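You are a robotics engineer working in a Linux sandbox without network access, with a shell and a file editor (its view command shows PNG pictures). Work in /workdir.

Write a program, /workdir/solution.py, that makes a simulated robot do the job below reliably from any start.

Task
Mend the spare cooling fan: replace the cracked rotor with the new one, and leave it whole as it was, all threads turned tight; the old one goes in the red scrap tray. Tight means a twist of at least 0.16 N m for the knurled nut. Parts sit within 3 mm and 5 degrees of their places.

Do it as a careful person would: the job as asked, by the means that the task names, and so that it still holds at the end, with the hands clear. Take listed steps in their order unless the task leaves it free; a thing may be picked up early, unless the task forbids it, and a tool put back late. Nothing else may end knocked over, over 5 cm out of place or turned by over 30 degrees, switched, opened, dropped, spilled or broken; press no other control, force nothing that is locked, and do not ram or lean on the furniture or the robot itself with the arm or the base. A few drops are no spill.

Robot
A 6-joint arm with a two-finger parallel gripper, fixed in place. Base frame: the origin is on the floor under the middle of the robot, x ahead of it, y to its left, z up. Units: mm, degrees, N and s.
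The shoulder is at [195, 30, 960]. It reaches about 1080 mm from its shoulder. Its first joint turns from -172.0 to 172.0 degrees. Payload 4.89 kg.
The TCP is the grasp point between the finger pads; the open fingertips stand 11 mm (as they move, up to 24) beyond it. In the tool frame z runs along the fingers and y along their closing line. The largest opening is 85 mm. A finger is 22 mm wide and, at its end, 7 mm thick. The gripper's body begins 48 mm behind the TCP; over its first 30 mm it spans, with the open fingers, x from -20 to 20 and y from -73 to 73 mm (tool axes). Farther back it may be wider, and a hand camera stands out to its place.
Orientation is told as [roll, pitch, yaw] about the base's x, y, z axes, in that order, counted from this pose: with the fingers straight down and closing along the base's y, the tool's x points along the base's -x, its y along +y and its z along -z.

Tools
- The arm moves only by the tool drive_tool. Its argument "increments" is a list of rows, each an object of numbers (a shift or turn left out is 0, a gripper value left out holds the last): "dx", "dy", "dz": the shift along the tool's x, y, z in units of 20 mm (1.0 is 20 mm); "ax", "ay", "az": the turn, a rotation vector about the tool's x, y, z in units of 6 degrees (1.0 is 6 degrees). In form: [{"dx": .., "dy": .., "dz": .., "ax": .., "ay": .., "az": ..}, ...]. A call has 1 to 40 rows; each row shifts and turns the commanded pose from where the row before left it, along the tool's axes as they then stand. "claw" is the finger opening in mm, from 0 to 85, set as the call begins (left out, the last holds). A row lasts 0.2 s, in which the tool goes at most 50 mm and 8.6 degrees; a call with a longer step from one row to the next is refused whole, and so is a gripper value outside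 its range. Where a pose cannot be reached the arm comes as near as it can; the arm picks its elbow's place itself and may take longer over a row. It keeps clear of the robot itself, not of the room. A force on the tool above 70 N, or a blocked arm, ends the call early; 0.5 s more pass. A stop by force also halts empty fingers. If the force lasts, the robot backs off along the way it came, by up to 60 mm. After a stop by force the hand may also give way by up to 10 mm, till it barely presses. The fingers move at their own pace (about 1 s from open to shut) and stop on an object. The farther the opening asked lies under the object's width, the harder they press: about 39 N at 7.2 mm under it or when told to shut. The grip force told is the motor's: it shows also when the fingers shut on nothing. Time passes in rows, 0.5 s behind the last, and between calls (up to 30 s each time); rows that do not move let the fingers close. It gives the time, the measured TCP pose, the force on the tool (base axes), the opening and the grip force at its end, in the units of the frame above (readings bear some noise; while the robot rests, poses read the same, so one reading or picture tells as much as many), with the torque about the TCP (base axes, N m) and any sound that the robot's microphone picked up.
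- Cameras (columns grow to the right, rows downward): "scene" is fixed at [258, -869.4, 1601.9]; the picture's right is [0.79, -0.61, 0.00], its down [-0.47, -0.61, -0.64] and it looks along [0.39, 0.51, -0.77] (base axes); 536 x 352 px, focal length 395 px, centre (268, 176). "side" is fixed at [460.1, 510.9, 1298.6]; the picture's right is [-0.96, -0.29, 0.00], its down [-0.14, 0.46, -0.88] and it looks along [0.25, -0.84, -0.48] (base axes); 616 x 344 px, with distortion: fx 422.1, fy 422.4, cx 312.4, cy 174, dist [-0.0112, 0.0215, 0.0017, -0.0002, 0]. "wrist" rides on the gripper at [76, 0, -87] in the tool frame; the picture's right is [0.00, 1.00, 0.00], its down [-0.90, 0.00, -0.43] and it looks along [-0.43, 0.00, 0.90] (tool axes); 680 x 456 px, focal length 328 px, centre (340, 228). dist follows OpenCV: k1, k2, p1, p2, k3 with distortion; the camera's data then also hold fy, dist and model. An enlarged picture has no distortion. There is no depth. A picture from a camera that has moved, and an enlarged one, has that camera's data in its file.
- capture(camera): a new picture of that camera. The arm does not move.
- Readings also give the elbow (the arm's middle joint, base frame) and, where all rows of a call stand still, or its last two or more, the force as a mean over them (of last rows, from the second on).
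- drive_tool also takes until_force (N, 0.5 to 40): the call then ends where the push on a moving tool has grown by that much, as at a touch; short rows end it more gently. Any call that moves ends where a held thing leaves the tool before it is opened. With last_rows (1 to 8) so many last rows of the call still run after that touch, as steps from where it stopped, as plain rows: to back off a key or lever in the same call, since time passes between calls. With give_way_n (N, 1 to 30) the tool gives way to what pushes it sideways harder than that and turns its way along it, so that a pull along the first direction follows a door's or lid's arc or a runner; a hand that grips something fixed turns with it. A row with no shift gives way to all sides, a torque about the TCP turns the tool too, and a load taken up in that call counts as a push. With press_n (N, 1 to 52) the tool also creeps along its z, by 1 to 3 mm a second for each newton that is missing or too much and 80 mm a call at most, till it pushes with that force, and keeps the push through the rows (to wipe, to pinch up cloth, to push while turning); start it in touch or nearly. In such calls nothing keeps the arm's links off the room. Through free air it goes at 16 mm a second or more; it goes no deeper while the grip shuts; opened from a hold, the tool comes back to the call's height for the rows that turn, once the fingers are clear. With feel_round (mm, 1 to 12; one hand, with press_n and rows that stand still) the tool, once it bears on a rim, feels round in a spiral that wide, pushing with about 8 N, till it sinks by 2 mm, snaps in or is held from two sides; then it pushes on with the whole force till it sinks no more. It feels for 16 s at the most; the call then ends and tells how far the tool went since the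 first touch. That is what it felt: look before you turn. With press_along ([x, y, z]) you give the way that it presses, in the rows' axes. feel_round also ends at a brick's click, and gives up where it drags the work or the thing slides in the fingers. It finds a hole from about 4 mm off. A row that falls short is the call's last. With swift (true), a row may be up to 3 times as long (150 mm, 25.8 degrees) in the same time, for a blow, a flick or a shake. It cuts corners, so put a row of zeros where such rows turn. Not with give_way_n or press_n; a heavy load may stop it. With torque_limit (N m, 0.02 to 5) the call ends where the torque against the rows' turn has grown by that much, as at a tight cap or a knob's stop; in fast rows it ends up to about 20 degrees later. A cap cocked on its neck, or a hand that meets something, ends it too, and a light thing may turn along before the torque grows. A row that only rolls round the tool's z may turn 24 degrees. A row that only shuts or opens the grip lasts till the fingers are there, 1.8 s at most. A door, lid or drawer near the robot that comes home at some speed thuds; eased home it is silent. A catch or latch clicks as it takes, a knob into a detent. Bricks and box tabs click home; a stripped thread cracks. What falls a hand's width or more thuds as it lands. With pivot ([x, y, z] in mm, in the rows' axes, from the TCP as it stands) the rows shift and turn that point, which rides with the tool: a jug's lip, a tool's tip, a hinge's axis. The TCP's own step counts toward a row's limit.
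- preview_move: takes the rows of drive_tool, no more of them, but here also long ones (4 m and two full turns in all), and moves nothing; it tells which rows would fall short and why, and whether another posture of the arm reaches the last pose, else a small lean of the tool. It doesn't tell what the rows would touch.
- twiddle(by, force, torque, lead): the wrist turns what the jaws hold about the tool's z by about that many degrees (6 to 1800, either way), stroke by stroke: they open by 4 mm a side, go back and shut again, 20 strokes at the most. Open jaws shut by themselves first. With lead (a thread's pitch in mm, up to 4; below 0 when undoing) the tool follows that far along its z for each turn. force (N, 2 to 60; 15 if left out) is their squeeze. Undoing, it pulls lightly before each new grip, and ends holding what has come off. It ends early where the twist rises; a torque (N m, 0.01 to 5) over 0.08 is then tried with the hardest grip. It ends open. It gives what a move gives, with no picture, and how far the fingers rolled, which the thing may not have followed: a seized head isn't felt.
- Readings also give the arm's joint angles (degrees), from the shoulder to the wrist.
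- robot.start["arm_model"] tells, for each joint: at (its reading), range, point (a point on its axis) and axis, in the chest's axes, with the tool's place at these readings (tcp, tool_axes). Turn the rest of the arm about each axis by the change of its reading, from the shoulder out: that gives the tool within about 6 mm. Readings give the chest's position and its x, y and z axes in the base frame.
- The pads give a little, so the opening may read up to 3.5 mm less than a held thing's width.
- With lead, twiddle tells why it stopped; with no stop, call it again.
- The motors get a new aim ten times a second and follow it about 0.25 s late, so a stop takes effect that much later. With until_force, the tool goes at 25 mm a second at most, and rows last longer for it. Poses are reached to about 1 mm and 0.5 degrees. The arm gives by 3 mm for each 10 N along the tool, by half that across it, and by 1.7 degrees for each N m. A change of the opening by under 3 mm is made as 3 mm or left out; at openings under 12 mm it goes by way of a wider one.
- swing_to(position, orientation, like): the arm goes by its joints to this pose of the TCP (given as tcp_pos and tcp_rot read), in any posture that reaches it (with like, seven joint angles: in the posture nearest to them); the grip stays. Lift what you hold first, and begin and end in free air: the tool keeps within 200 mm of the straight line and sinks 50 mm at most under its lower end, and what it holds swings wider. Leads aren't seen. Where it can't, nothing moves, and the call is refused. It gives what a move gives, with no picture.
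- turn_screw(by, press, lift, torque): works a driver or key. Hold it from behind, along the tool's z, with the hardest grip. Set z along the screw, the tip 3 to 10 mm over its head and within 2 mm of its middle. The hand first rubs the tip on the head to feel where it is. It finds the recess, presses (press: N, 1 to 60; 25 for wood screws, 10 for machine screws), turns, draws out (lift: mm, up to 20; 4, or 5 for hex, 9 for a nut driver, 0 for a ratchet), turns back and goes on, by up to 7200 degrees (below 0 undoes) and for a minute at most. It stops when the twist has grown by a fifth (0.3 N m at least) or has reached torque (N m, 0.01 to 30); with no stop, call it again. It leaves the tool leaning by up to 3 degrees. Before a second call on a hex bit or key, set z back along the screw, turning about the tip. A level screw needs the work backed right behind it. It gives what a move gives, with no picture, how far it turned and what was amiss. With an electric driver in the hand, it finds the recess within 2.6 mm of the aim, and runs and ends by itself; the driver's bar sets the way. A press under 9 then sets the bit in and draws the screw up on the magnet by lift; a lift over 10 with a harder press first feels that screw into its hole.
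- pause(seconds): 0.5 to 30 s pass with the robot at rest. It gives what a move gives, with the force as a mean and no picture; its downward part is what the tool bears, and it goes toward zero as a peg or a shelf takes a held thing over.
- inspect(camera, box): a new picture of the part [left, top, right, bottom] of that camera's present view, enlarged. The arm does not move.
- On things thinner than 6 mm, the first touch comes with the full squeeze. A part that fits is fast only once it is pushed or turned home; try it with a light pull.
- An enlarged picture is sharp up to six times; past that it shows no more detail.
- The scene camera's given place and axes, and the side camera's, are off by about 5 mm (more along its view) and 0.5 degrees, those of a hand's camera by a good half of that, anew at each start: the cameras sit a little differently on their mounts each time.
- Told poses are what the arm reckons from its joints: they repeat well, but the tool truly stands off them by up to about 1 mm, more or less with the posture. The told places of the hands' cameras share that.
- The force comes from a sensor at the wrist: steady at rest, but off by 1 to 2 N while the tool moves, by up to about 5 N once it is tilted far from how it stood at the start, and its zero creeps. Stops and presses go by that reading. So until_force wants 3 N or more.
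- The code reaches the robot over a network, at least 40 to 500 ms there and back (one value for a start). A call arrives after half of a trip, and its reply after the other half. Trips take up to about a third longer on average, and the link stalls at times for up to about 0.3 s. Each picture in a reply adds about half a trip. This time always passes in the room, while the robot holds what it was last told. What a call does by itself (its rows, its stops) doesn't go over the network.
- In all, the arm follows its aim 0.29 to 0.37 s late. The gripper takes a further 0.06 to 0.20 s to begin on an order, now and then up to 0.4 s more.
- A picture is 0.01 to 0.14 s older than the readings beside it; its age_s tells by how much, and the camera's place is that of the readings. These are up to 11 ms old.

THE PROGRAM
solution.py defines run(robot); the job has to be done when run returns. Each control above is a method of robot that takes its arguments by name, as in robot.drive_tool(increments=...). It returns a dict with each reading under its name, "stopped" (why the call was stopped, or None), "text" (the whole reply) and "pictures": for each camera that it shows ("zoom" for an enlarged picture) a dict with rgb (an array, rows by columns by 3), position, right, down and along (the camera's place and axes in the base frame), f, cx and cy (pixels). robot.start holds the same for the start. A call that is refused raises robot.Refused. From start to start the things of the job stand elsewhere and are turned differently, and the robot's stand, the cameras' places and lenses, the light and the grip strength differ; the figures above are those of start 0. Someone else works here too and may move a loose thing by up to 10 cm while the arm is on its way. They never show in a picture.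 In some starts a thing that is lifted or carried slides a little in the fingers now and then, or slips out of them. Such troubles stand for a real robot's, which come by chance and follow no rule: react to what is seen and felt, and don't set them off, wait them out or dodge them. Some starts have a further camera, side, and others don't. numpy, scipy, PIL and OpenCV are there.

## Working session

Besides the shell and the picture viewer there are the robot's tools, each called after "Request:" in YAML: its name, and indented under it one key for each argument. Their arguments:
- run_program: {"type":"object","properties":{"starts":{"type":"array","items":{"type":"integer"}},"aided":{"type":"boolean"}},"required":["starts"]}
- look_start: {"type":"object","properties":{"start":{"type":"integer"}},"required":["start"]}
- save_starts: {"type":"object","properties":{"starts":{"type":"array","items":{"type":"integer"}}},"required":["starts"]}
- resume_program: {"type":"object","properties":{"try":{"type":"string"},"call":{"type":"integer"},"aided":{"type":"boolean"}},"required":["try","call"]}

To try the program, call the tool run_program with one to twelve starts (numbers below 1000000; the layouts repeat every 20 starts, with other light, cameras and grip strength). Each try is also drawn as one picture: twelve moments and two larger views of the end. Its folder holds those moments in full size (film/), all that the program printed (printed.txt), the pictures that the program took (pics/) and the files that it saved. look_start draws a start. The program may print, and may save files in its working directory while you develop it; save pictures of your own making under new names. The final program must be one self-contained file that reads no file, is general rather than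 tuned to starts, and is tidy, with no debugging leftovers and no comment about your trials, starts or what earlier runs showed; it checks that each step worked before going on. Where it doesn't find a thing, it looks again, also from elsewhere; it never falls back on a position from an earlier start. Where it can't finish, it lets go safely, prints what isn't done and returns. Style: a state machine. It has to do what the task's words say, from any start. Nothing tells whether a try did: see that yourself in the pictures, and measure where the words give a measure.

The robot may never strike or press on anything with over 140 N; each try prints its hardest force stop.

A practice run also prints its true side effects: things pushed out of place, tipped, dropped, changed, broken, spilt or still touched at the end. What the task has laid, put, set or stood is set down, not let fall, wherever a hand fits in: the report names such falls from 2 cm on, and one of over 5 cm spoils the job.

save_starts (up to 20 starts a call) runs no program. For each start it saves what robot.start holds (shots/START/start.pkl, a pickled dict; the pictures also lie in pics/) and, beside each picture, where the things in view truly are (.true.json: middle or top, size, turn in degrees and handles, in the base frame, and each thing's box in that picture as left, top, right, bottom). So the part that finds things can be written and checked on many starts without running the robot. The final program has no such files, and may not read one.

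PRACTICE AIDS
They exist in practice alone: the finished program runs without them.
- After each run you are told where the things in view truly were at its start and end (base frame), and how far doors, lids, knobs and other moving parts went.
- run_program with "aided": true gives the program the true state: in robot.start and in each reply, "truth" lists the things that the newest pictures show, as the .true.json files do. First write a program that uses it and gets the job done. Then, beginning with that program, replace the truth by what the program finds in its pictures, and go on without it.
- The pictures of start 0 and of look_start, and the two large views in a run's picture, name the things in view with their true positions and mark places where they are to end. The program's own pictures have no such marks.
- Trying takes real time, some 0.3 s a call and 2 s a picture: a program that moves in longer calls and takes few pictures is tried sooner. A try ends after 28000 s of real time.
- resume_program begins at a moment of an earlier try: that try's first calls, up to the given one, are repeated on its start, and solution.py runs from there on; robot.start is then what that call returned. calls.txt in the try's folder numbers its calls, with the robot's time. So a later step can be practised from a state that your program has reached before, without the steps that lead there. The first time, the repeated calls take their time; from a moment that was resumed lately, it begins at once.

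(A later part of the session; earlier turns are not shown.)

View /workdir/v/scene0.png

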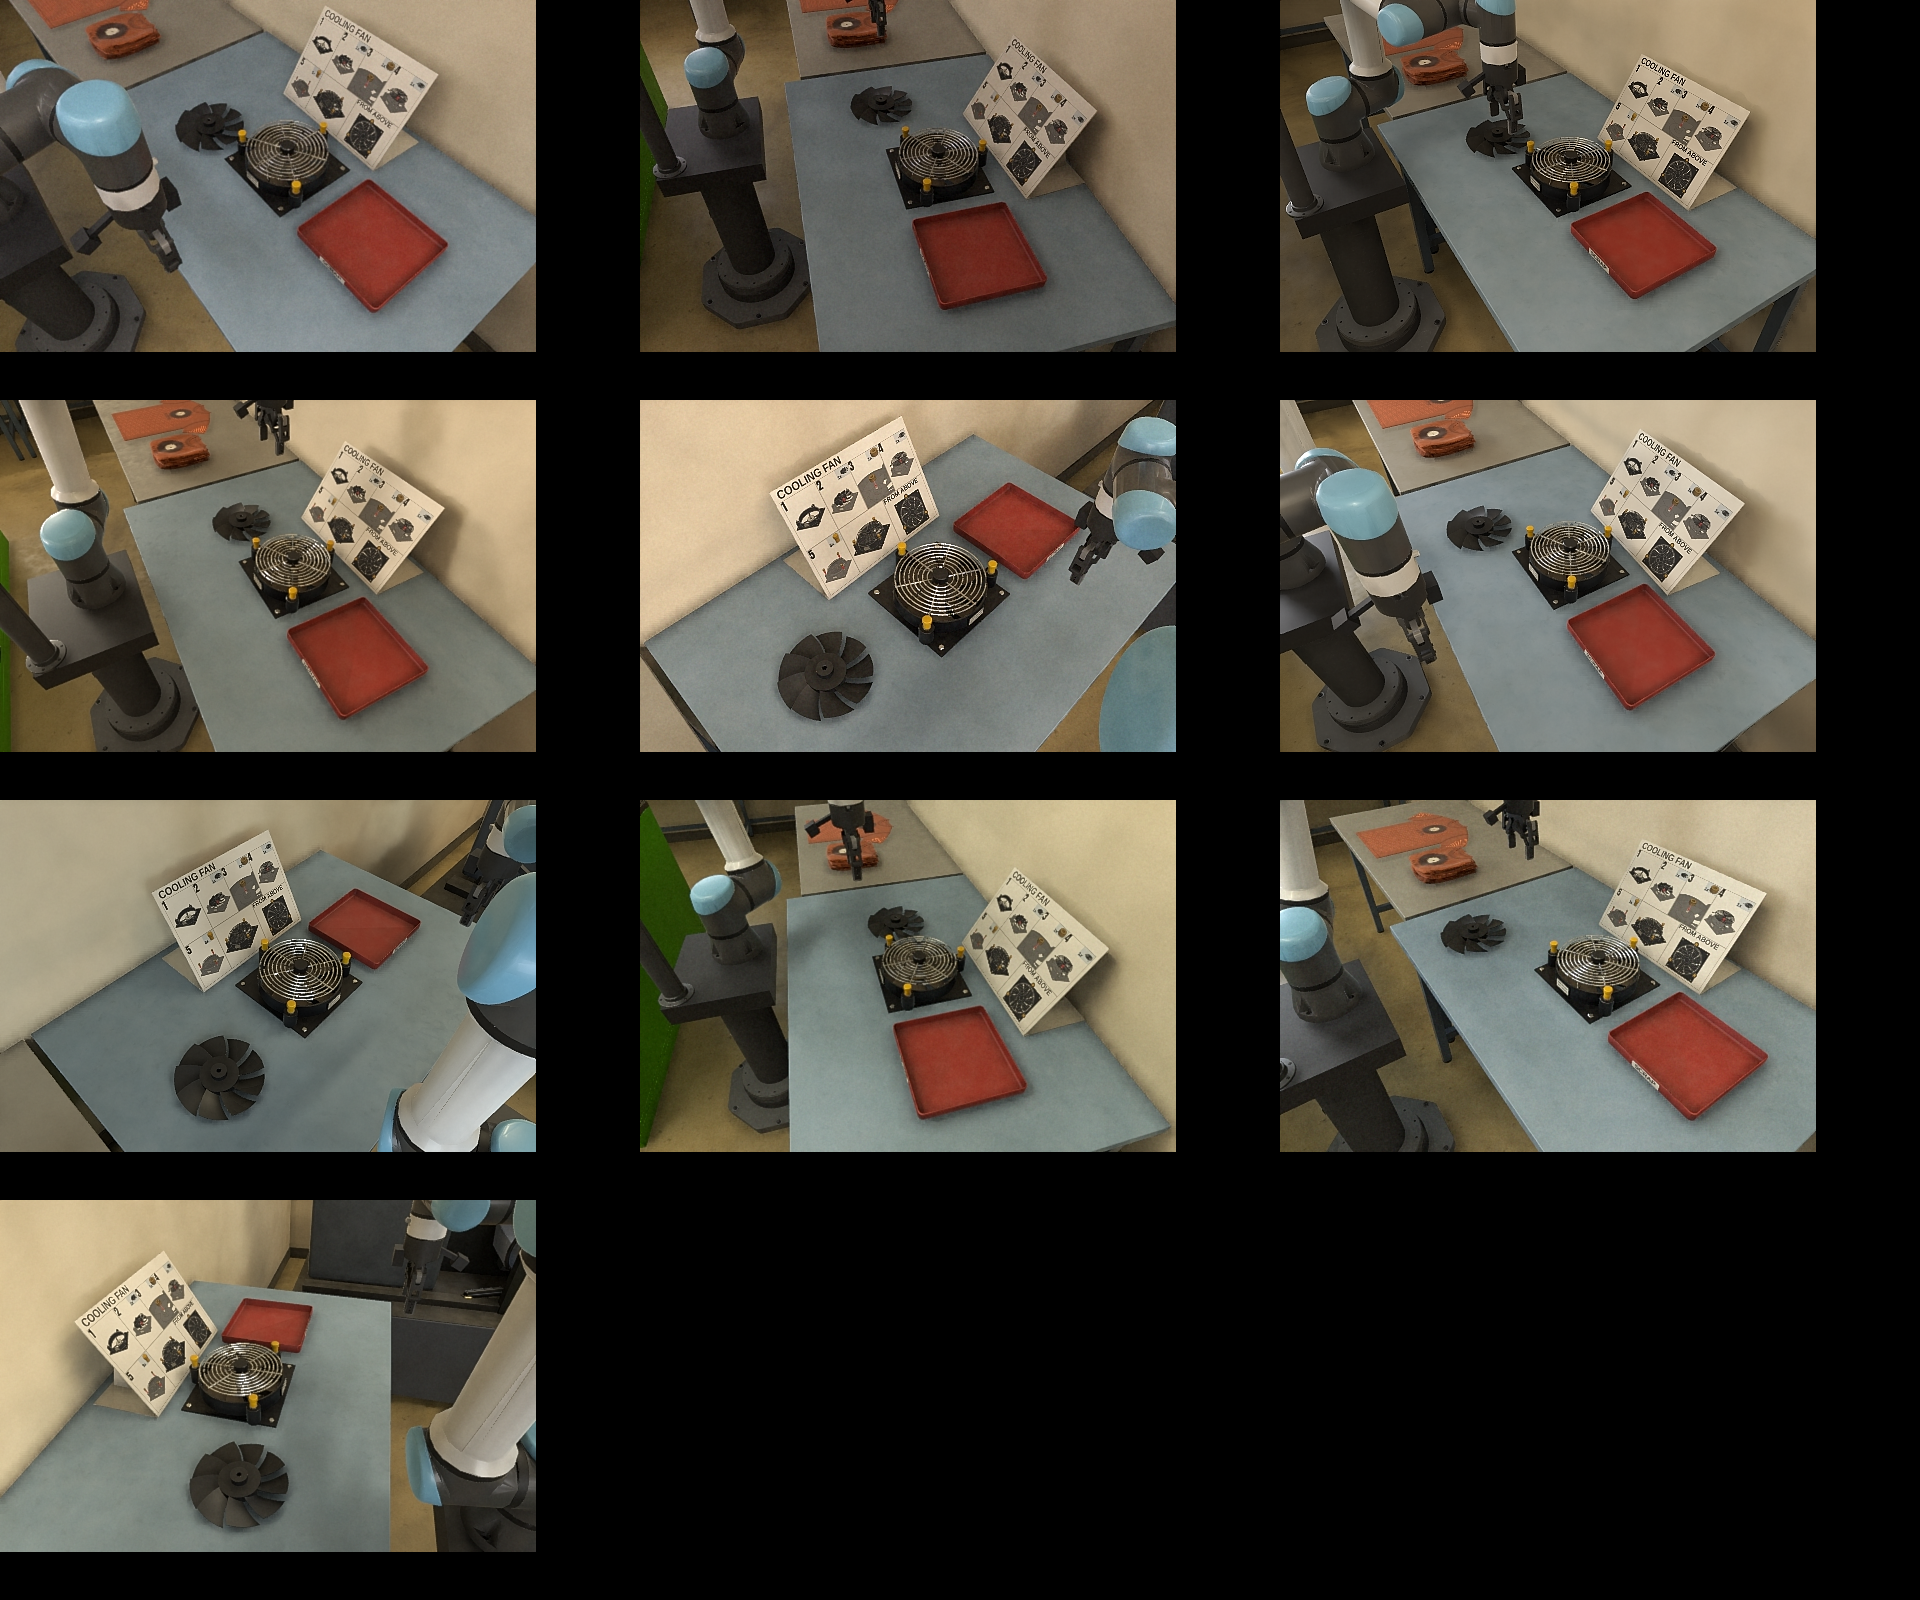

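View /workdir/v/scene1.png

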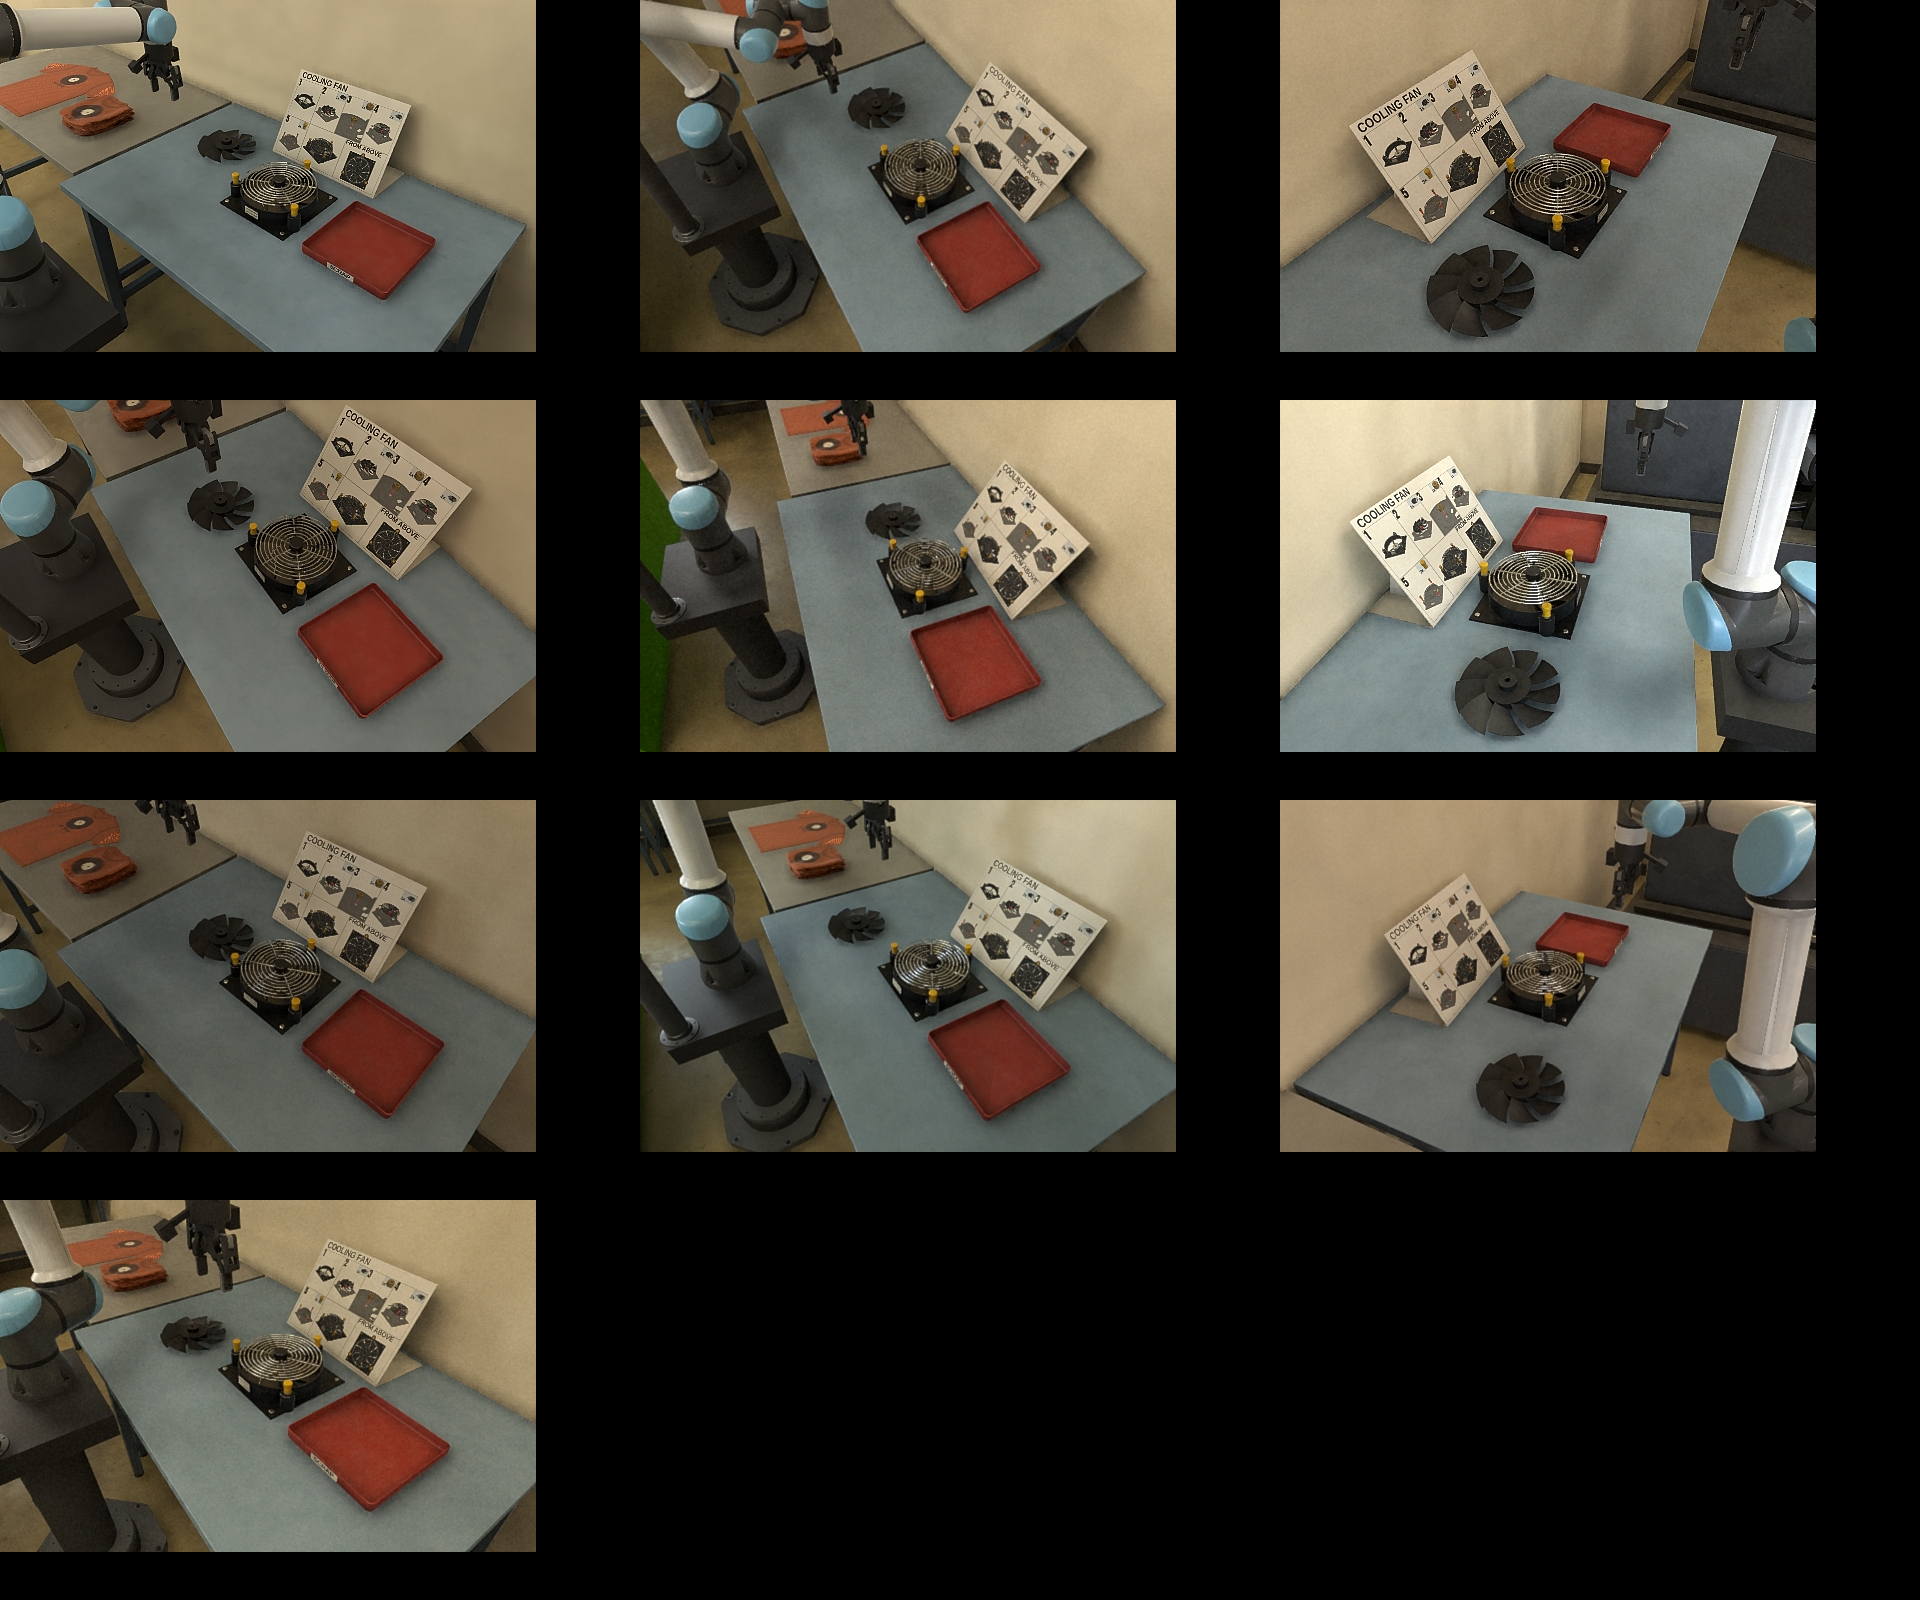

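```bash
cd /workdir; mkdir -p dev; cat > dev/lib.py <<'EOF'
import numpy as np, pickle
from scipy.spatial.transform import Rotation as Rot
from PIL import Image
R0=np.diag([-1.,1.,-1.])
def rmat(rpy): return Rot.from_euler('xyz',rpy,degrees=True).as_matrix()@R0
class A:
    def __init__(s,robot):
        s.r=robot; s.last=robot.start; s.n=0
        s.p=np.array(robot.start['tcp_pos'],float); s.R=rmat(robot.start['tcp_rot'])
    def log(s,tag,o):
        s.last=o if 'tcp_pos' in o else s.last
        extra=[l for l in o['text'].split('\n') if not l.startswith(('t:','tcp_','force:','moment:','grip_','joint','elbow','chest'))]
        print(tag,'t',o.get('t'),o.get('tcp_pos'),o.get('tcp_rot'),'F',o.get('force'),'M',o.get('moment'),'g',o.get('grip_width'),o.get('grip_force'),'j6',(o.get('joint angles') or [0])[-1],'|',o.get('stopped'),extra,list(o.get('pictures',{})))
        return o
    def sync(s):
        s.p=np.array(s.last['tcp_pos'],float); s.R=rmat(s.last['tcp_rot'])
    def rows(s,p,R,step=40,astep=7,n=None):
        d=np.array(p,float)-s.p; rv=Rot.from_matrix(s.R.T@R).as_rotvec(degrees=True)
        n=n or max(1,int(np.ceil(max(np.linalg.norm(d)/step,np.linalg.norm(rv)/astep))))
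        rows=[];Rc=s.R.copy()
        for i in range(n):
            l=Rc.T@d/n/20; a=rv/n/6
            rows.append(dict(dx=float(l[0]),dy=float(l[1]),dz=float(l[2]),ax=float(a[0]),ay=float(a[1]),az=float(a[2])))
            Rc=Rc@Rot.from_rotvec(rv/n,degrees=True).as_matrix()
        return rows
    def go(s,p,rpy=None,step=40,hold=0,tag='go',sync=True,n=None,**k):
        if sync: s.sync()
        R=s.R if rpy is None else rmat(rpy)
        rows=s.rows(p,R,step,n=n)+[{}]*hold
        while rows:
            o=s.r.drive_tool(increments=rows[:40],**k); rows=rows[40:]
            s.log(f'{tag} {np.round(p,1)}',o)
            if o['stopped']: break
        s.p=np.array(p,float); s.R=R
        return o
    def claw(s,w,n=1):
        return s.log(f'claw {w}',s.r.drive_tool(increments=[{}]*n,claw=w))
    def pic(s,name,cam='wrist',box=None):
        o=s.r.capture(camera=cam) if box is None else s.r.inspect(camera=cam,box=[int(b) for b in box])
        p=list(o['pictures'].values())[0]
        Image.fromarray(np.asarray(p['rgb'],np.uint8)).save(name+'.png')
        pickle.dump(dict(p=p,truth=o.get('truth'),tcp=s.last['tcp_pos'],rot=s.last['tcp_rot']),open(name+'.pkl','wb'))
        s.truth=o.get('truth')
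        return p
    def zoom(s,name,p,pt,half,cam='wrist'):
        u,v=proj(p,pt)
        return s.pic(name,cam,[u-half*1.5,v-half,u+half*1.5,v+half])
def proj(c,pt):
    d=np.array(pt,float)-c['position']; z=d@c['along']
    return c['cx']+c['f']*(d@c['right'])/z, c['cy']+c['f']*(d@c['down'])/z
def things(o,name): return [t for t in (o['truth']['things'] if isinstance(o['truth'],dict) else o['truth']) if t['name']==name]
EOF
cat > dev/e1.py <<'EOF'
def run(robot):
    a=A(robot)
    print(robot.start.get('truth'))
    C=np.array([754.,-310,0])
    a.go(C+[-100,20,1050],[0,-25,0])
    print(a.last['text'])
    p=a.pic('leaf')
    a.go(C+[0,20,1000],[0,-45,0])
    p=a.pic('leaf2')
    a.pic('leaf2a',box=[100,0,400,200]); a.pic('leaf2b',box=[280,0,580,200]); a.pic('leaf2c',box=[100,150,400,350]); a.pic('leaf2d',box=[280,150,580,350])
    a.go(C+[0,0,950],[0,0,0])
    p=a.pic('fan')
    a.zoom('fanz',p,C+[0,0,820],60)
    a.go(C+[-67,116,870],[0,0,0])
    p=a.pic('cap')
    a.zoom('capz',p,C+[-67,116,805],50)
    a.go([666,-43,850],[0,0,0])
    p=a.pic('rot')
    a.zoom('rotz',p,[666,-43,770],70)
    p=a.pic('side','side')
    a.zoom('sidez',p,C+[0,0,790],45,'side')
EOF
cat dev/lib.py dev/e1.py > solution.py
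```

```text
(no output)
```

Request:
run_program:
  starts: [0]
  aided: true

```text
start 0: the program ran to its end; ended at 14 s after 19 calls; force stops 0; side effects: none; picture: runs/002_start0/film.png
truly, at the start (base frame, mm): new rotor middle [666.0, -43.0, 757.0], turned -70.0 degrees; wire guard middle [770.0, -310.0, 808.0], turned -90.0 degrees; knurled nut middle [754.0, -310.0, 795.0], turned -90.0 degrees; retaining cap middle [888.0, -310.0, 809.0], turned -90.0 degrees; retaining cap middle [687.0, -194.0, 809.0], turned -90.0 degrees; retaining cap middle [687.0, -426.0, 809.0], turned -90.0 degrees; cracked rotor middle [754.0, -310.0, 771.0], turned -90.0 degrees; red scrap tray top [754.0, -630.0, 744.0], turned -90.0 degrees
truly, at the end (base frame, mm): new rotor middle [666.0, -43.0, 757.0], turned -70.0 degrees; wire guard middle [770.0, -310.0, 808.0], turned -90.0 degrees; retaining cap middle [888.0, -310.0, 809.0], turned -90.0 degrees; retaining cap middle [687.0, -194.0, 809.0], turned -90.0 degrees; retaining cap middle [687.0, -426.0, 809.0], turned -90.0 degrees; cracked rotor middle [754.0, -310.0, 771.0], turned -90.0 degrees; red scrap tray top [754.0, -630.0, 744.0], turned -90.0 degrees; leaflet middle [1035.0, -273.0, 873.0], turned -92.0 degrees
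[{'name': 'new rotor', 'centre': [666.0, -43.0, 757.0], 'size': [210.0, 212.0, 34.0], 'yaw': -70.0, 'tilt': 0, 'foot_top_z': [740.0, 774.0], 'handles': [[666.0, -43.0, 767.0]]}, {'name': 'wire guard', 'centre': [770.0, -310.0, 808.0], 'size': [250.0, 256.0, 37.0], 'yaw': -90.0, 'tilt': 0, 'foot_top_z': [790.0, 827.0], 'handles': [[754.0, -310.0, 820.0]]}, {'name': 'knurled nut', 'centre': [754.0, -310.0, 795.0], 'size': [30.0, 30.0, 14.0], 'yaw': -90.0, 'tilt': 0, 'foot_top_z': [788.0, 802.0]}, {'name': 'retaining cap', 'centre': [888.0, -310.0, 809.0], 'size': [22.0, 22.0, 29.0], 'yaw': -90.0, 'tilt': 0, 'foot_top_z': [794.0, 823.0]}, {'name': 'retaining cap', 'centre': [687.0, -194.0, 809.0], 'size': [22.0, 22.0, 29.0], 'yaw': -90.0, 'tilt': 0, 'foot_top_z': [794.0, 823.0]}, {'name': 'retaining cap', 'centre': [687.0, -426.0, 809.0], 'size': [22.0, 22.0, 29.0], 'yaw': -90.0, 'tilt': 0, 'foot_top_z': [794.0, 823.0]}, {'name': 'cracked rotor', 'centre': [754.0, -310.0, 771.0], 'size': [210.0, 212.0, 34.0], 'yaw': -90.0, 'tilt': 0, 'foot_top_z': [754.0, 788.0], 'handles': [[754.0, -310.0, 781.0]]}, {'name': 'red scrap tray', 'top': [754.0, -630.0, 744.0], 'size': [252.0, 252.0], 'yaw': -90.0}]
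go [ 654. -290. 1050.] t 3.0 [654.2, -289.4, 1049.6] [-0.1, -24.8, 0.0] F [0.0, 0.4, 0.0] M [-0.08, 0.0, -0.03] g 85.3 0.1 j6 -41.2 | None [] []
t: 3.0
tcp_pos: [654.2, -289.4, 1049.6]
tcp_rot: [-0.1, -24.8, 0.0]
force: [0.0, 0.4, 0.0]
moment: [-0.08, 0.0, -0.03]
grip_width: 85.3
grip_force: 0.1
joint angles: [-44.0, 12.6, 0.0, 97.8, 129.0, 73.1, -41.2]
elbow: [132.0, -60.0, 1375.0]
joints allow a turn about the tool's z of: [210.0, -130.0]
chest position: [0.1, -0.1, 960.1]
chest axes: [[1.0, 0.0001, 0.0], [-0.0001, 1.0, 0.0], [0.0, 0.0, 1.0]]
go [ 754. -290. 1000.] t 4.7 [753.7, -290.0, 1000.9] [0.0, -44.9, 0.0] F [0.0, 1.0, 1.1] M [-0.14, 0.1, -0.11] g 85.3 0.1 j6 -32.5 | None [] []
go [ 754. -310.  950.] t 8.4 [754.6, -310.2, 950.4] [0.2, -0.3, 0.1] F [0.6, -0.5, -0.2] M [0.08, 0.09, 0.0] g 85.3 0.2 j6 -34.4 | None [] []
go [ 687. -194.  870.] t 10.6 [686.7, -194.3, 869.1] [-0.3, -0.1, 0.1] F [0.3, -0.9, -0.7] M [0.14, 0.04, 0.01] g 85.3 0.0 j6 -29.0 | None [] []
go [666 -43 850] t 12.9 [667.3, -42.9, 850.2] [0.2, 0.0, 0.0] F [-0.2, -1.1, -0.4] M [0.16, -0.03, 0.02] g 85.3 0.2 j6 -16.9 | None [] []
```

```bash
cd /workdir; ls -R runs/002_start0; cat runs/002_start0/calls.txt; python3 -c "
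from PIL import Image
import glob
for f in sorted(glob.glob('runs/002_start0/*.png')): print(f,Image.open(f).size)"
```

```text
runs/002_start0:
calls.txt
cap.pkl
cap.png
capz.pkl
capz.png
fan.pkl
fan.png
fanz.pkl
fanz.png
film
film.png
leaf.pkl
leaf.png
leaf2.pkl
leaf2.png
leaf2a.pkl
leaf2a.png
leaf2b.pkl
leaf2b.png
leaf2c.pkl
leaf2c.png
leaf2d.pkl
leaf2d.png
pics
printed.txt
rot.pkl
rot.png
rotz.pkl
rotz.png
side.pkl
side.png
sidez.pkl
sidez.png
solution.py

runs/002_start0/film:
00_0s.png
01_0s.png
02_5s.png
03_5s.png
04_5s.png
05_5s.png
06_11s.png
07_11s.png
08_11s.png
09_11s.png
10_14s.png
11_14s.png

runs/002_start0/pics:
000_scene.json
000_scene.png
000_side.json
000_side.png
000_wrist.json
000_wrist.png
002_wrist.json
002_wrist.png
004_wrist.json
004_wrist.png
005_zoom.json
005_zoom.png
007_zoom.json
007_zoom.png
008_zoom.json
008_zoom.png
009_zoom.json
009_zoom.png
011_wrist.json
011_wrist.png
012_zoom.json
012_zoom.png
015_wrist.json
015_wrist.png
016_zoom.json
016_zoom.png
018_wrist.json
018_wrist.png
019_zoom.json
019_zoom.png
020_side.json
020_side.png
021_zoom.json
021_zoom.png
1 3.0 s drive_tool
2 3.2 s capture
3 4.7 s drive_tool
4 4.8 s capture
5 5.1 s inspect
6 5.4 s inspect
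7 5.7 s inspect
8 6.0 s inspect
9 8.4 s drive_tool
10 8.5 s capture
11 8.8 s inspect
12 10.6 s drive_tool
13 10.7 s capture
14 11.0 s inspect
15 12.9 s drive_tool
16 13.0 s capture
17 13.3 s inspect
18 13.7 s capture
19 13.9 s inspect
runs/002_start0/cap.png (680, 456)
runs/002_start0/capz.png (680, 456)
runs/002_start0/fan.png (680, 456)
runs/002_start0/fanz.png (680, 456)
runs/002_start0/film.png (1280, 1000)
runs/002_start0/leaf.png (680, 456)
runs/002_start0/leaf2.png (680, 456)
runs/002_start0/leaf2a.png (680, 456)
runs/002_start0/leaf2b.png (680, 456)
runs/002_start0/leaf2c.png (680, 456)
runs/002_start0/leaf2d.png (680, 456)
runs/002_start0/rot.png (680, 456)
runs/002_start0/rotz.png (680, 456)
runs/002_start0/side.png (616, 344)
runs/002_start0/sidez.png (616, 346)
```

```bash
cd /workdir; cat > dev/m.py <<'EOF'
import sys
from PIL import Image
import numpy as np
# usage: m.py out cols [-r] [-g] files
a=sys.argv[1:]; out=a.pop(0); cols=int(a.pop(0))
rot='-r' in a; g='-g' in a; h='-h' in a; fs=[x for x in a if not x.startswith('-')]
ims=[Image.open(f).convert('RGB') for f in fs]
if rot: ims=[i.rotate(180) for i in ims]
if g: ims=[Image.fromarray((255*(np.asarray(i)/255.)**.55).astype('uint8')) for i in ims]
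if h: ims=[i.resize((i.width//2,i.height//2),Image.LANCZOS) for i in ims]
w=max(i.width for i in ims); h=max(i.height for i in ims)
W=Image.new('RGB',(w*cols,h*((len(ims)+cols-1)//cols)))
for k,i in enumerate(ims): W.paste(i,((k%cols)*w,(k//cols)*h))
W.save('/workdir/v/'+out+'.png')
EOF
cd runs/002_start0; python3 ../../dev/m.py a 2 -r leaf.png leaf2.png leaf2d.png leaf2c.png leaf2b.png leaf2a.png;  python3 ../../dev/m.py b 2 -g fan.png fanz.png cap.png capz.png rot.png rotz.png sidez.png
```

```text
(no output)
```

View /workdir/v/a.png

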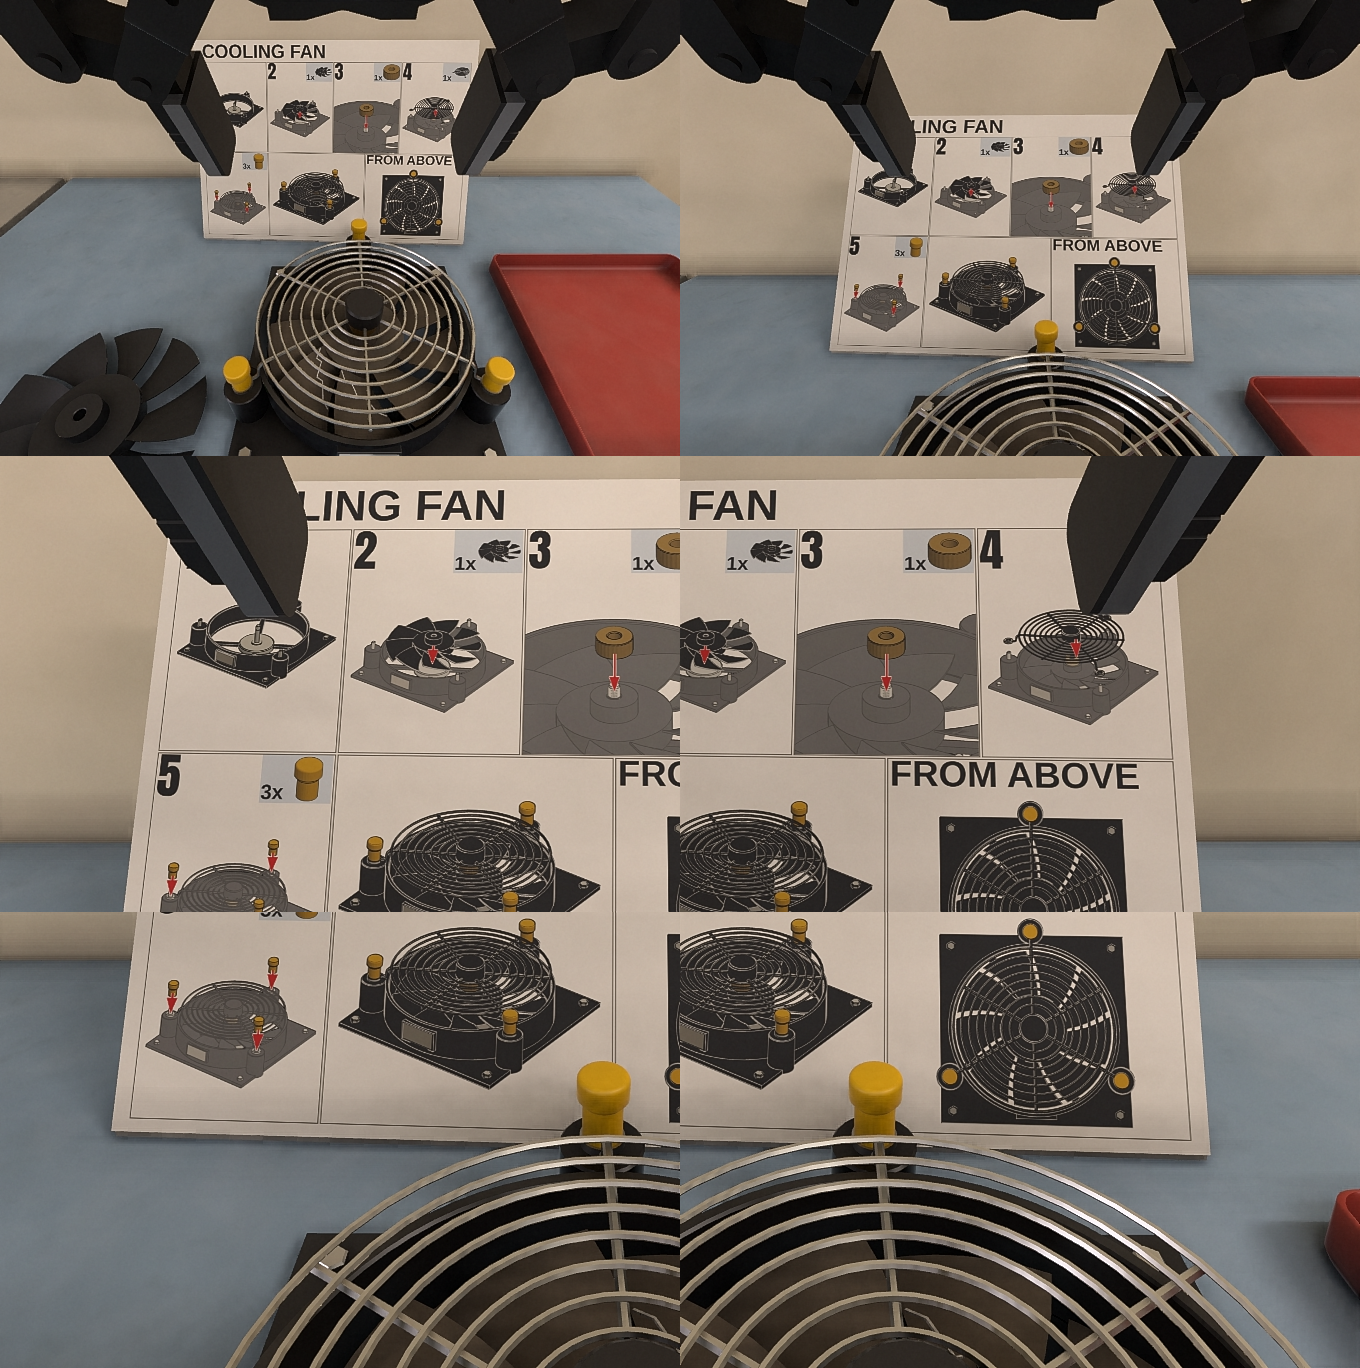

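View /workdir/v/b.png

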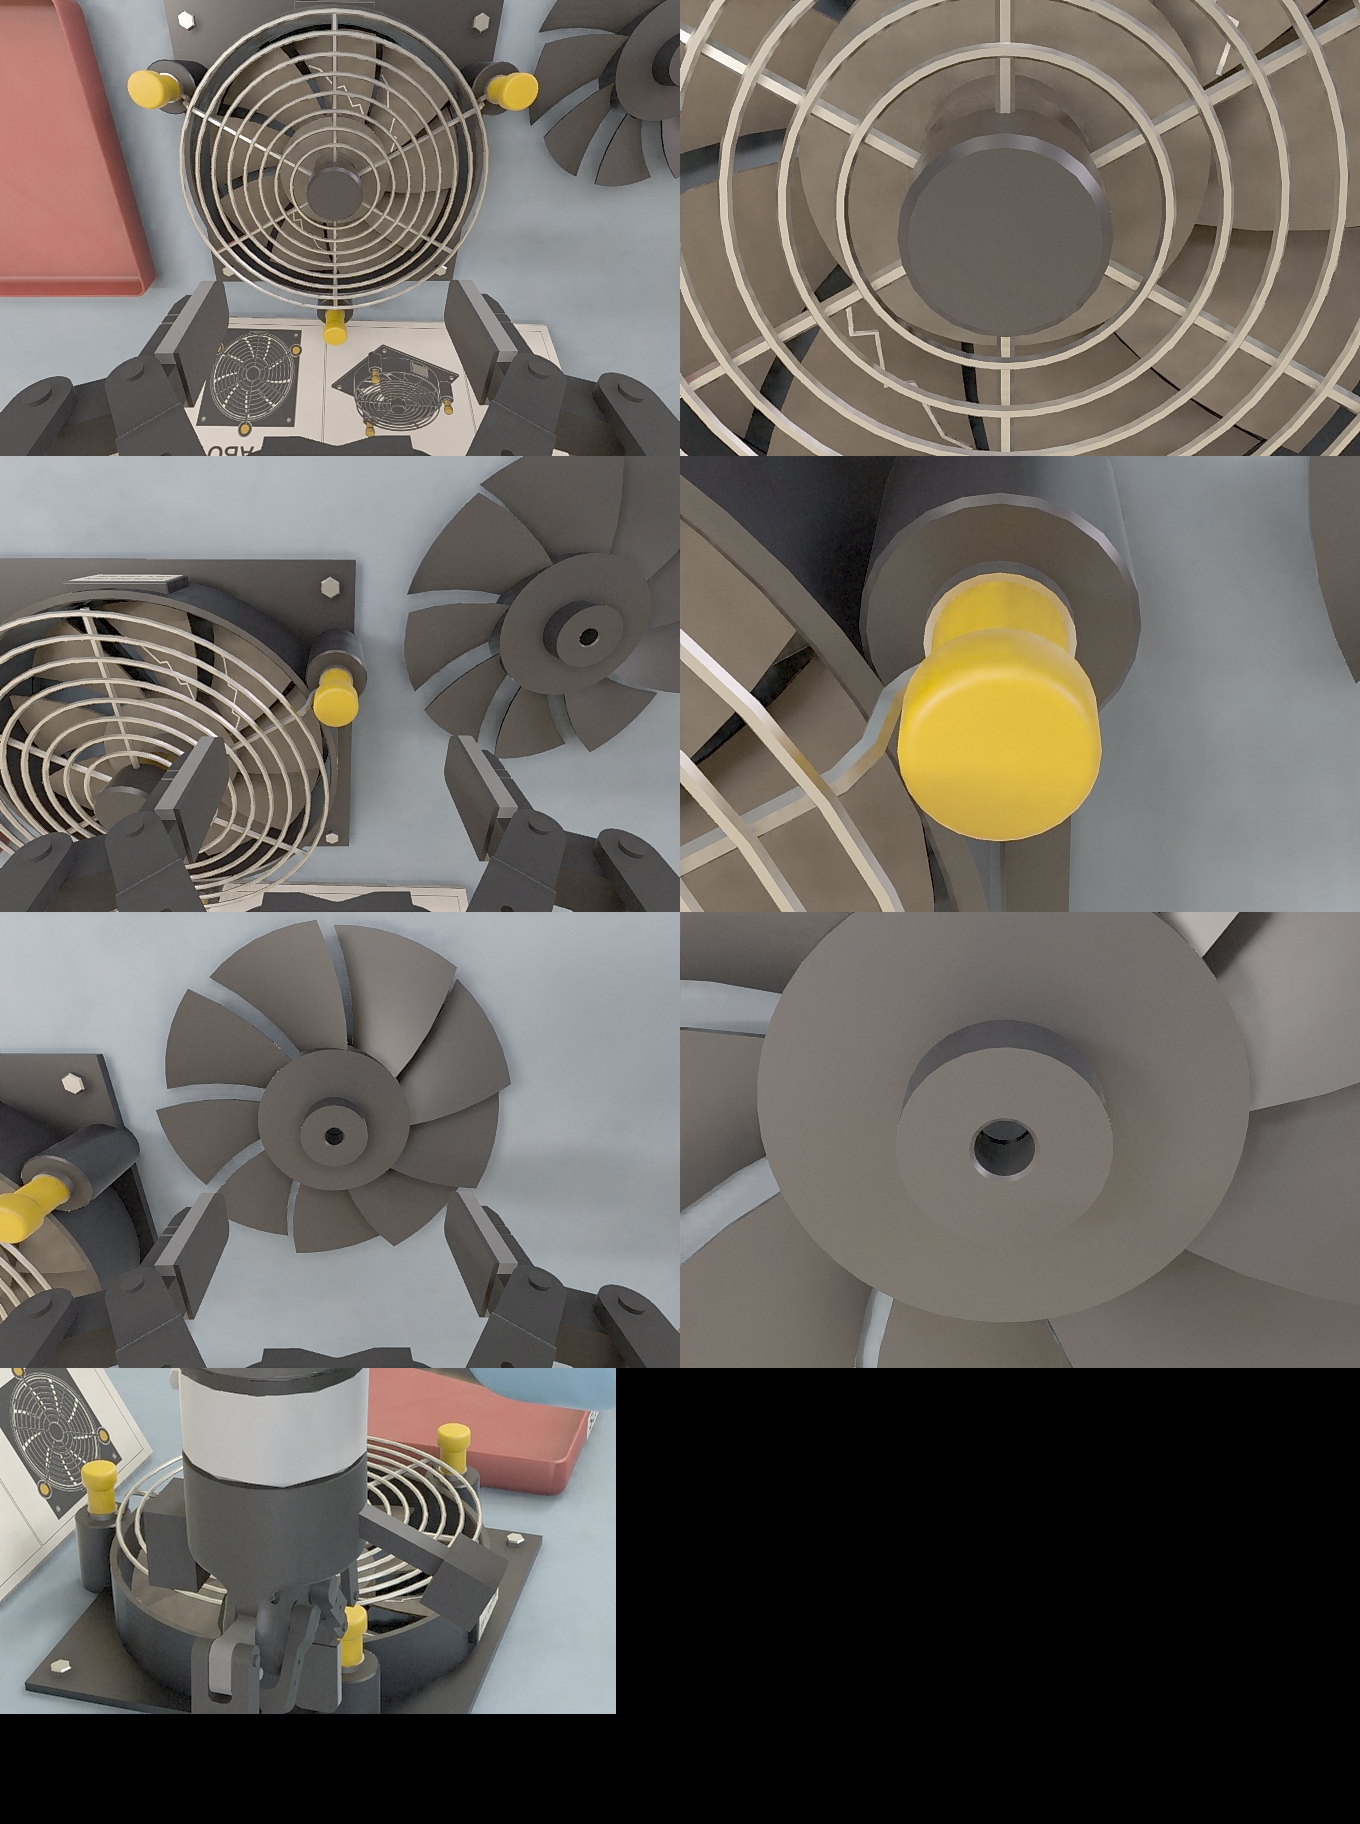

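```bash
cd /workdir; cat > dev/e2.py <<'EOF'
def run(robot):
    a=A(robot)
    C=np.array([754.,-310,0])
    a.go([520,-310,800],[0,0,0],sync=False)
    a.log('pause',robot.pause(seconds=1))
    a.log('pause',robot.pause(seconds=2))
    a.log('zero',robot.drive_tool(increments=[{}]))
    for i in range(4): a.go(a.p+[0.2,0,0],sync=False)
    for i in range(4): a.go(a.p+[-0.2,0.2,0],sync=False)
    for w in (85,50,36,22,0):
        a.go([520,-310,775],[0,0,0],claw=w,hold=5)
        o=a.go([520,-310,745],step=1,until_force=4)
        a.log('pause',robot.pause(seconds=1))
        a.log('zero',robot.drive_tool(increments=[{}]))
    print(o['text'])
    a.go([520,-310,880],[0,0,0],claw=45)
    c=C+[-67,-116,0]
    a.go(c+[0,0,880],[0,0,60],hold=2)
    a.go(c+[0,0,832],[0,0,60],hold=2)
    a.go(c+[0,0,832],[0,0,60],hold=2)
    p=a.pic('c0'); a.zoom('c0z',p,c+[0,0,808],60)
    a.claw(10)
    a.log('pause',robot.pause(seconds=1))
    p=a.pic('c1'); a.zoom('c1z',p,c+[0,0,808],60)
    for i in range(14):
        a.log('pull',robot.drive_tool(increments=[dict(dz=-1.5/20)]))
    p=a.pic('c2'); a.zoom('c2z',p,c+[0,0,810],70)
    a.go(c+[0,0,870],[0,0,60],step=5)
    p=a.pic('c3'); a.zoom('c3z',p,c+[0,0,800],50)
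    print(a.truth)
EOF
cat dev/lib.py dev/e2.py > solution.py
cat > dev/top.py <<'EOF'
import pickle,json,glob,numpy as np,cv2
from PIL import Image
W=Image.new('RGB',(5*360,4*240))
for s in range(20):
    d=pickle.load(open(f'shots/{s}/start.pkl','rb'))
    t=[t for t in json.load(open(f'shots/{s}/pics/000_scene.true.json'))['things'] if t['name']=='wire guard'][0]['handles'][0]
    c=d['pictures']['scene']
    Y,X=np.meshgrid(t[1]+900-5*np.arange(360),t[0]+600-5*np.arange(240))
    P=np.stack([X,Y,X*0+740],-1)-c['position']; z=P@c['along']
    im=cv2.remap(c['rgb'],(c['cx']+c['f']*(P@c['right'])/z).astype('f4'),(c['cy']+c['f']*(P@c['down'])/z).astype('f4'),1)
    im[::20,::4]=255; im[::4,::20]=255
    W.paste(Image.fromarray(im),(s%5*360,s//5*240))
W.save('v/a.png')
EOF
python3 dev/top.py
```

```text
(no output)
```

Request:
run_program:
  starts: [0]
  aided: true

```text
start 0: the program ran to its end; ended at 86 s after 61 calls; force stops 0; side effects: fn cap is still touched; picture: runs/003_start0/film.png
truly, at the start (base frame, mm): new rotor middle [666.0, -43.0, 757.0], turned -70.0 degrees; wire guard middle [770.0, -310.0, 808.0], turned -90.0 degrees; knurled nut middle [754.0, -310.0, 795.0], turned -90.0 degrees; retaining cap middle [888.0, -310.0, 809.0], turned -90.0 degrees; retaining cap middle [687.0, -194.0, 809.0], turned -90.0 degrees; retaining cap middle [687.0, -426.0, 809.0], turned -90.0 degrees; cracked rotor middle [754.0, -310.0, 771.0], turned -90.0 degrees; red scrap tray top [754.0, -630.0, 744.0], turned -90.0 degrees
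truly, at the end (base frame, mm): new rotor middle [666.0, -43.0, 757.0], turned -70.0 degrees; wire guard middle [770.0, -310.0, 808.0], turned -90.0 degrees; knurled nut middle [754.0, -310.0, 795.0], turned -90.0 degrees; retaining cap middle [888.0, -310.0, 809.0], turned -90.0 degrees; retaining cap middle [687.0, -194.0, 809.0], turned -90.0 degrees; retaining cap middle [687.0, -426.0, 847.0], turned -90.0 degrees; cracked rotor middle [754.0, -310.0, 771.0], turned -90.0 degrees; red scrap tray top [754.0, -630.0, 744.0], turned -90.0 degrees; red scrap tray middle [754.0, -630.0, 755.0], turned -90.0 degrees; leaflet middle [1035.0, -273.0, 873.0], turned -92.0 degrees
[0.6, -0.2, -1.0] M [0.04, 0.09, 0.0] g 21.6 37.7 j6 -104.5 | None [] []
pull t 78.5 [687.1, -426.0, 846.1] [0.2, 0.1, 60.2] F [0.3, -0.5, -0.6] M [0.07, 0.05, -0.01] g 21.6 38.2 j6 -104.5 | None [] []
pull t 79.4 [687.1, -426.1, 847.0] [0.2, 0.1, 60.2] F [0.5, -0.4, -0.4] M [0.06, 0.08, -0.01] g 21.6 38.4 j6 -104.5 | None [] []
pull t 80.3 [687.1, -426.0, 848.1] [0.2, 0.1, 60.2] F [0.2, -0.2, -1.0] M [0.04, 0.03, -0.01] g 21.6 38.5 j6 -104.5 | None [] []
pull t 81.3 [687.0, -426.1, 850.1] [0.2, 0.1, 60.2] F [-0.4, -0.6, -0.4] M [0.09, -0.05, -0.02] g 21.6 37.9 j6 -104.5 | None [] []
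pull t 82.2 [686.8, -426.2, 851.1] [0.2, 0.1, 60.2] F [0.4, -0.1, -0.7] M [0.02, 0.06, -0.01] g 21.6 38.2 j6 -104.5 | None [] []
pull t 83.1 [687.0, -425.8, 853.1] [0.2, 0.1, 60.2] F [0.0, -0.3, -0.7] M [0.06, 0.03, -0.01] g 21.6 37.8 j6 -104.5 | None [] []
go [ 687. -426.  870.] t 85.3 [687.0, -425.8, 870.3] [0.2, 0.1, 60.2] F [-0.4, -0.8, -0.7] M [0.12, -0.07, -0.01] g 21.6 38.6 j6 -104.5 | None [] []
[{'name': 'new rotor', 'centre': [666.0, -43.0, 757.0], 'size': [210.0, 212.0, 34.0], 'yaw': -70.0, 'tilt': 0, 'foot_top_z': [740.0, 774.0], 'handles': [[666.0, -43.0, 767.0]]}, {'name': 'wire guard', 'centre': [770.0, -310.0, 808.0], 'size': [250.0, 256.0, 37.0], 'yaw': -90.0, 'tilt': 0, 'foot_top_z': [790.0, 827.0], 'handles': [[754.0, -310.0, 820.0]]}, {'name': 'knurled nut', 'centre': [754.0, -310.0, 795.0], 'size': [30.0, 30.0, 14.0], 'yaw': -90.0, 'tilt': 0, 'foot_top_z': [788.0, 802.0]}, {'name': 'retaining cap', 'centre': [888.0, -310.0, 809.0], 'size': [22.0, 22.0, 29.0], 'yaw': -90.0, 'tilt': 0, 'foot_top_z': [794.0, 823.0]}, {'name': 'retaining cap', 'centre': [687.0, -194.0, 809.0], 'size': [22.0, 22.0, 29.0], 'yaw': -90.0, 'tilt': 0, 'foot_top_z': [794.0, 823.0]}, {'name': 'retaining cap', 'centre': [687.0, -426.0, 847.0], 'size': [22.0, 22.0, 29.0], 'yaw': -90.0, 'tilt': 0, 'foot_top_z': [832.0, 861.0]}, {'name': 'cracked rotor', 'centre': [754.0, -310.0, 771.0], 'size': [210.0, 212.0, 34.0], 'yaw': -90.0, 'tilt': 0, 'foot_top_z': [754.0, 788.0], 'handles': [[754.0, -310.0, 781.0]]}, {'name': 'red scrap tray', 'top': [754.0, -630.0, 744.0], 'size': [252.0, 252.0], 'yaw': -90.0}, {'name': 'red scrap tray', 'centre': [754.0, -630.0, 755.0], 'size': [260.0, 260.0, 30.0], 'yaw': -90.0, 'tilt': 0, 'foot_top_z': [740.0, 770.0]}, {'name': 'leaflet', 'centre': [1035.0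, -273.0, 873.0], 'size': [420.0, 193.0, 265.0], 'yaw': -92.0, 'tilt': 0, 'foot_top_z': [740.0, 1005.0]}]
```

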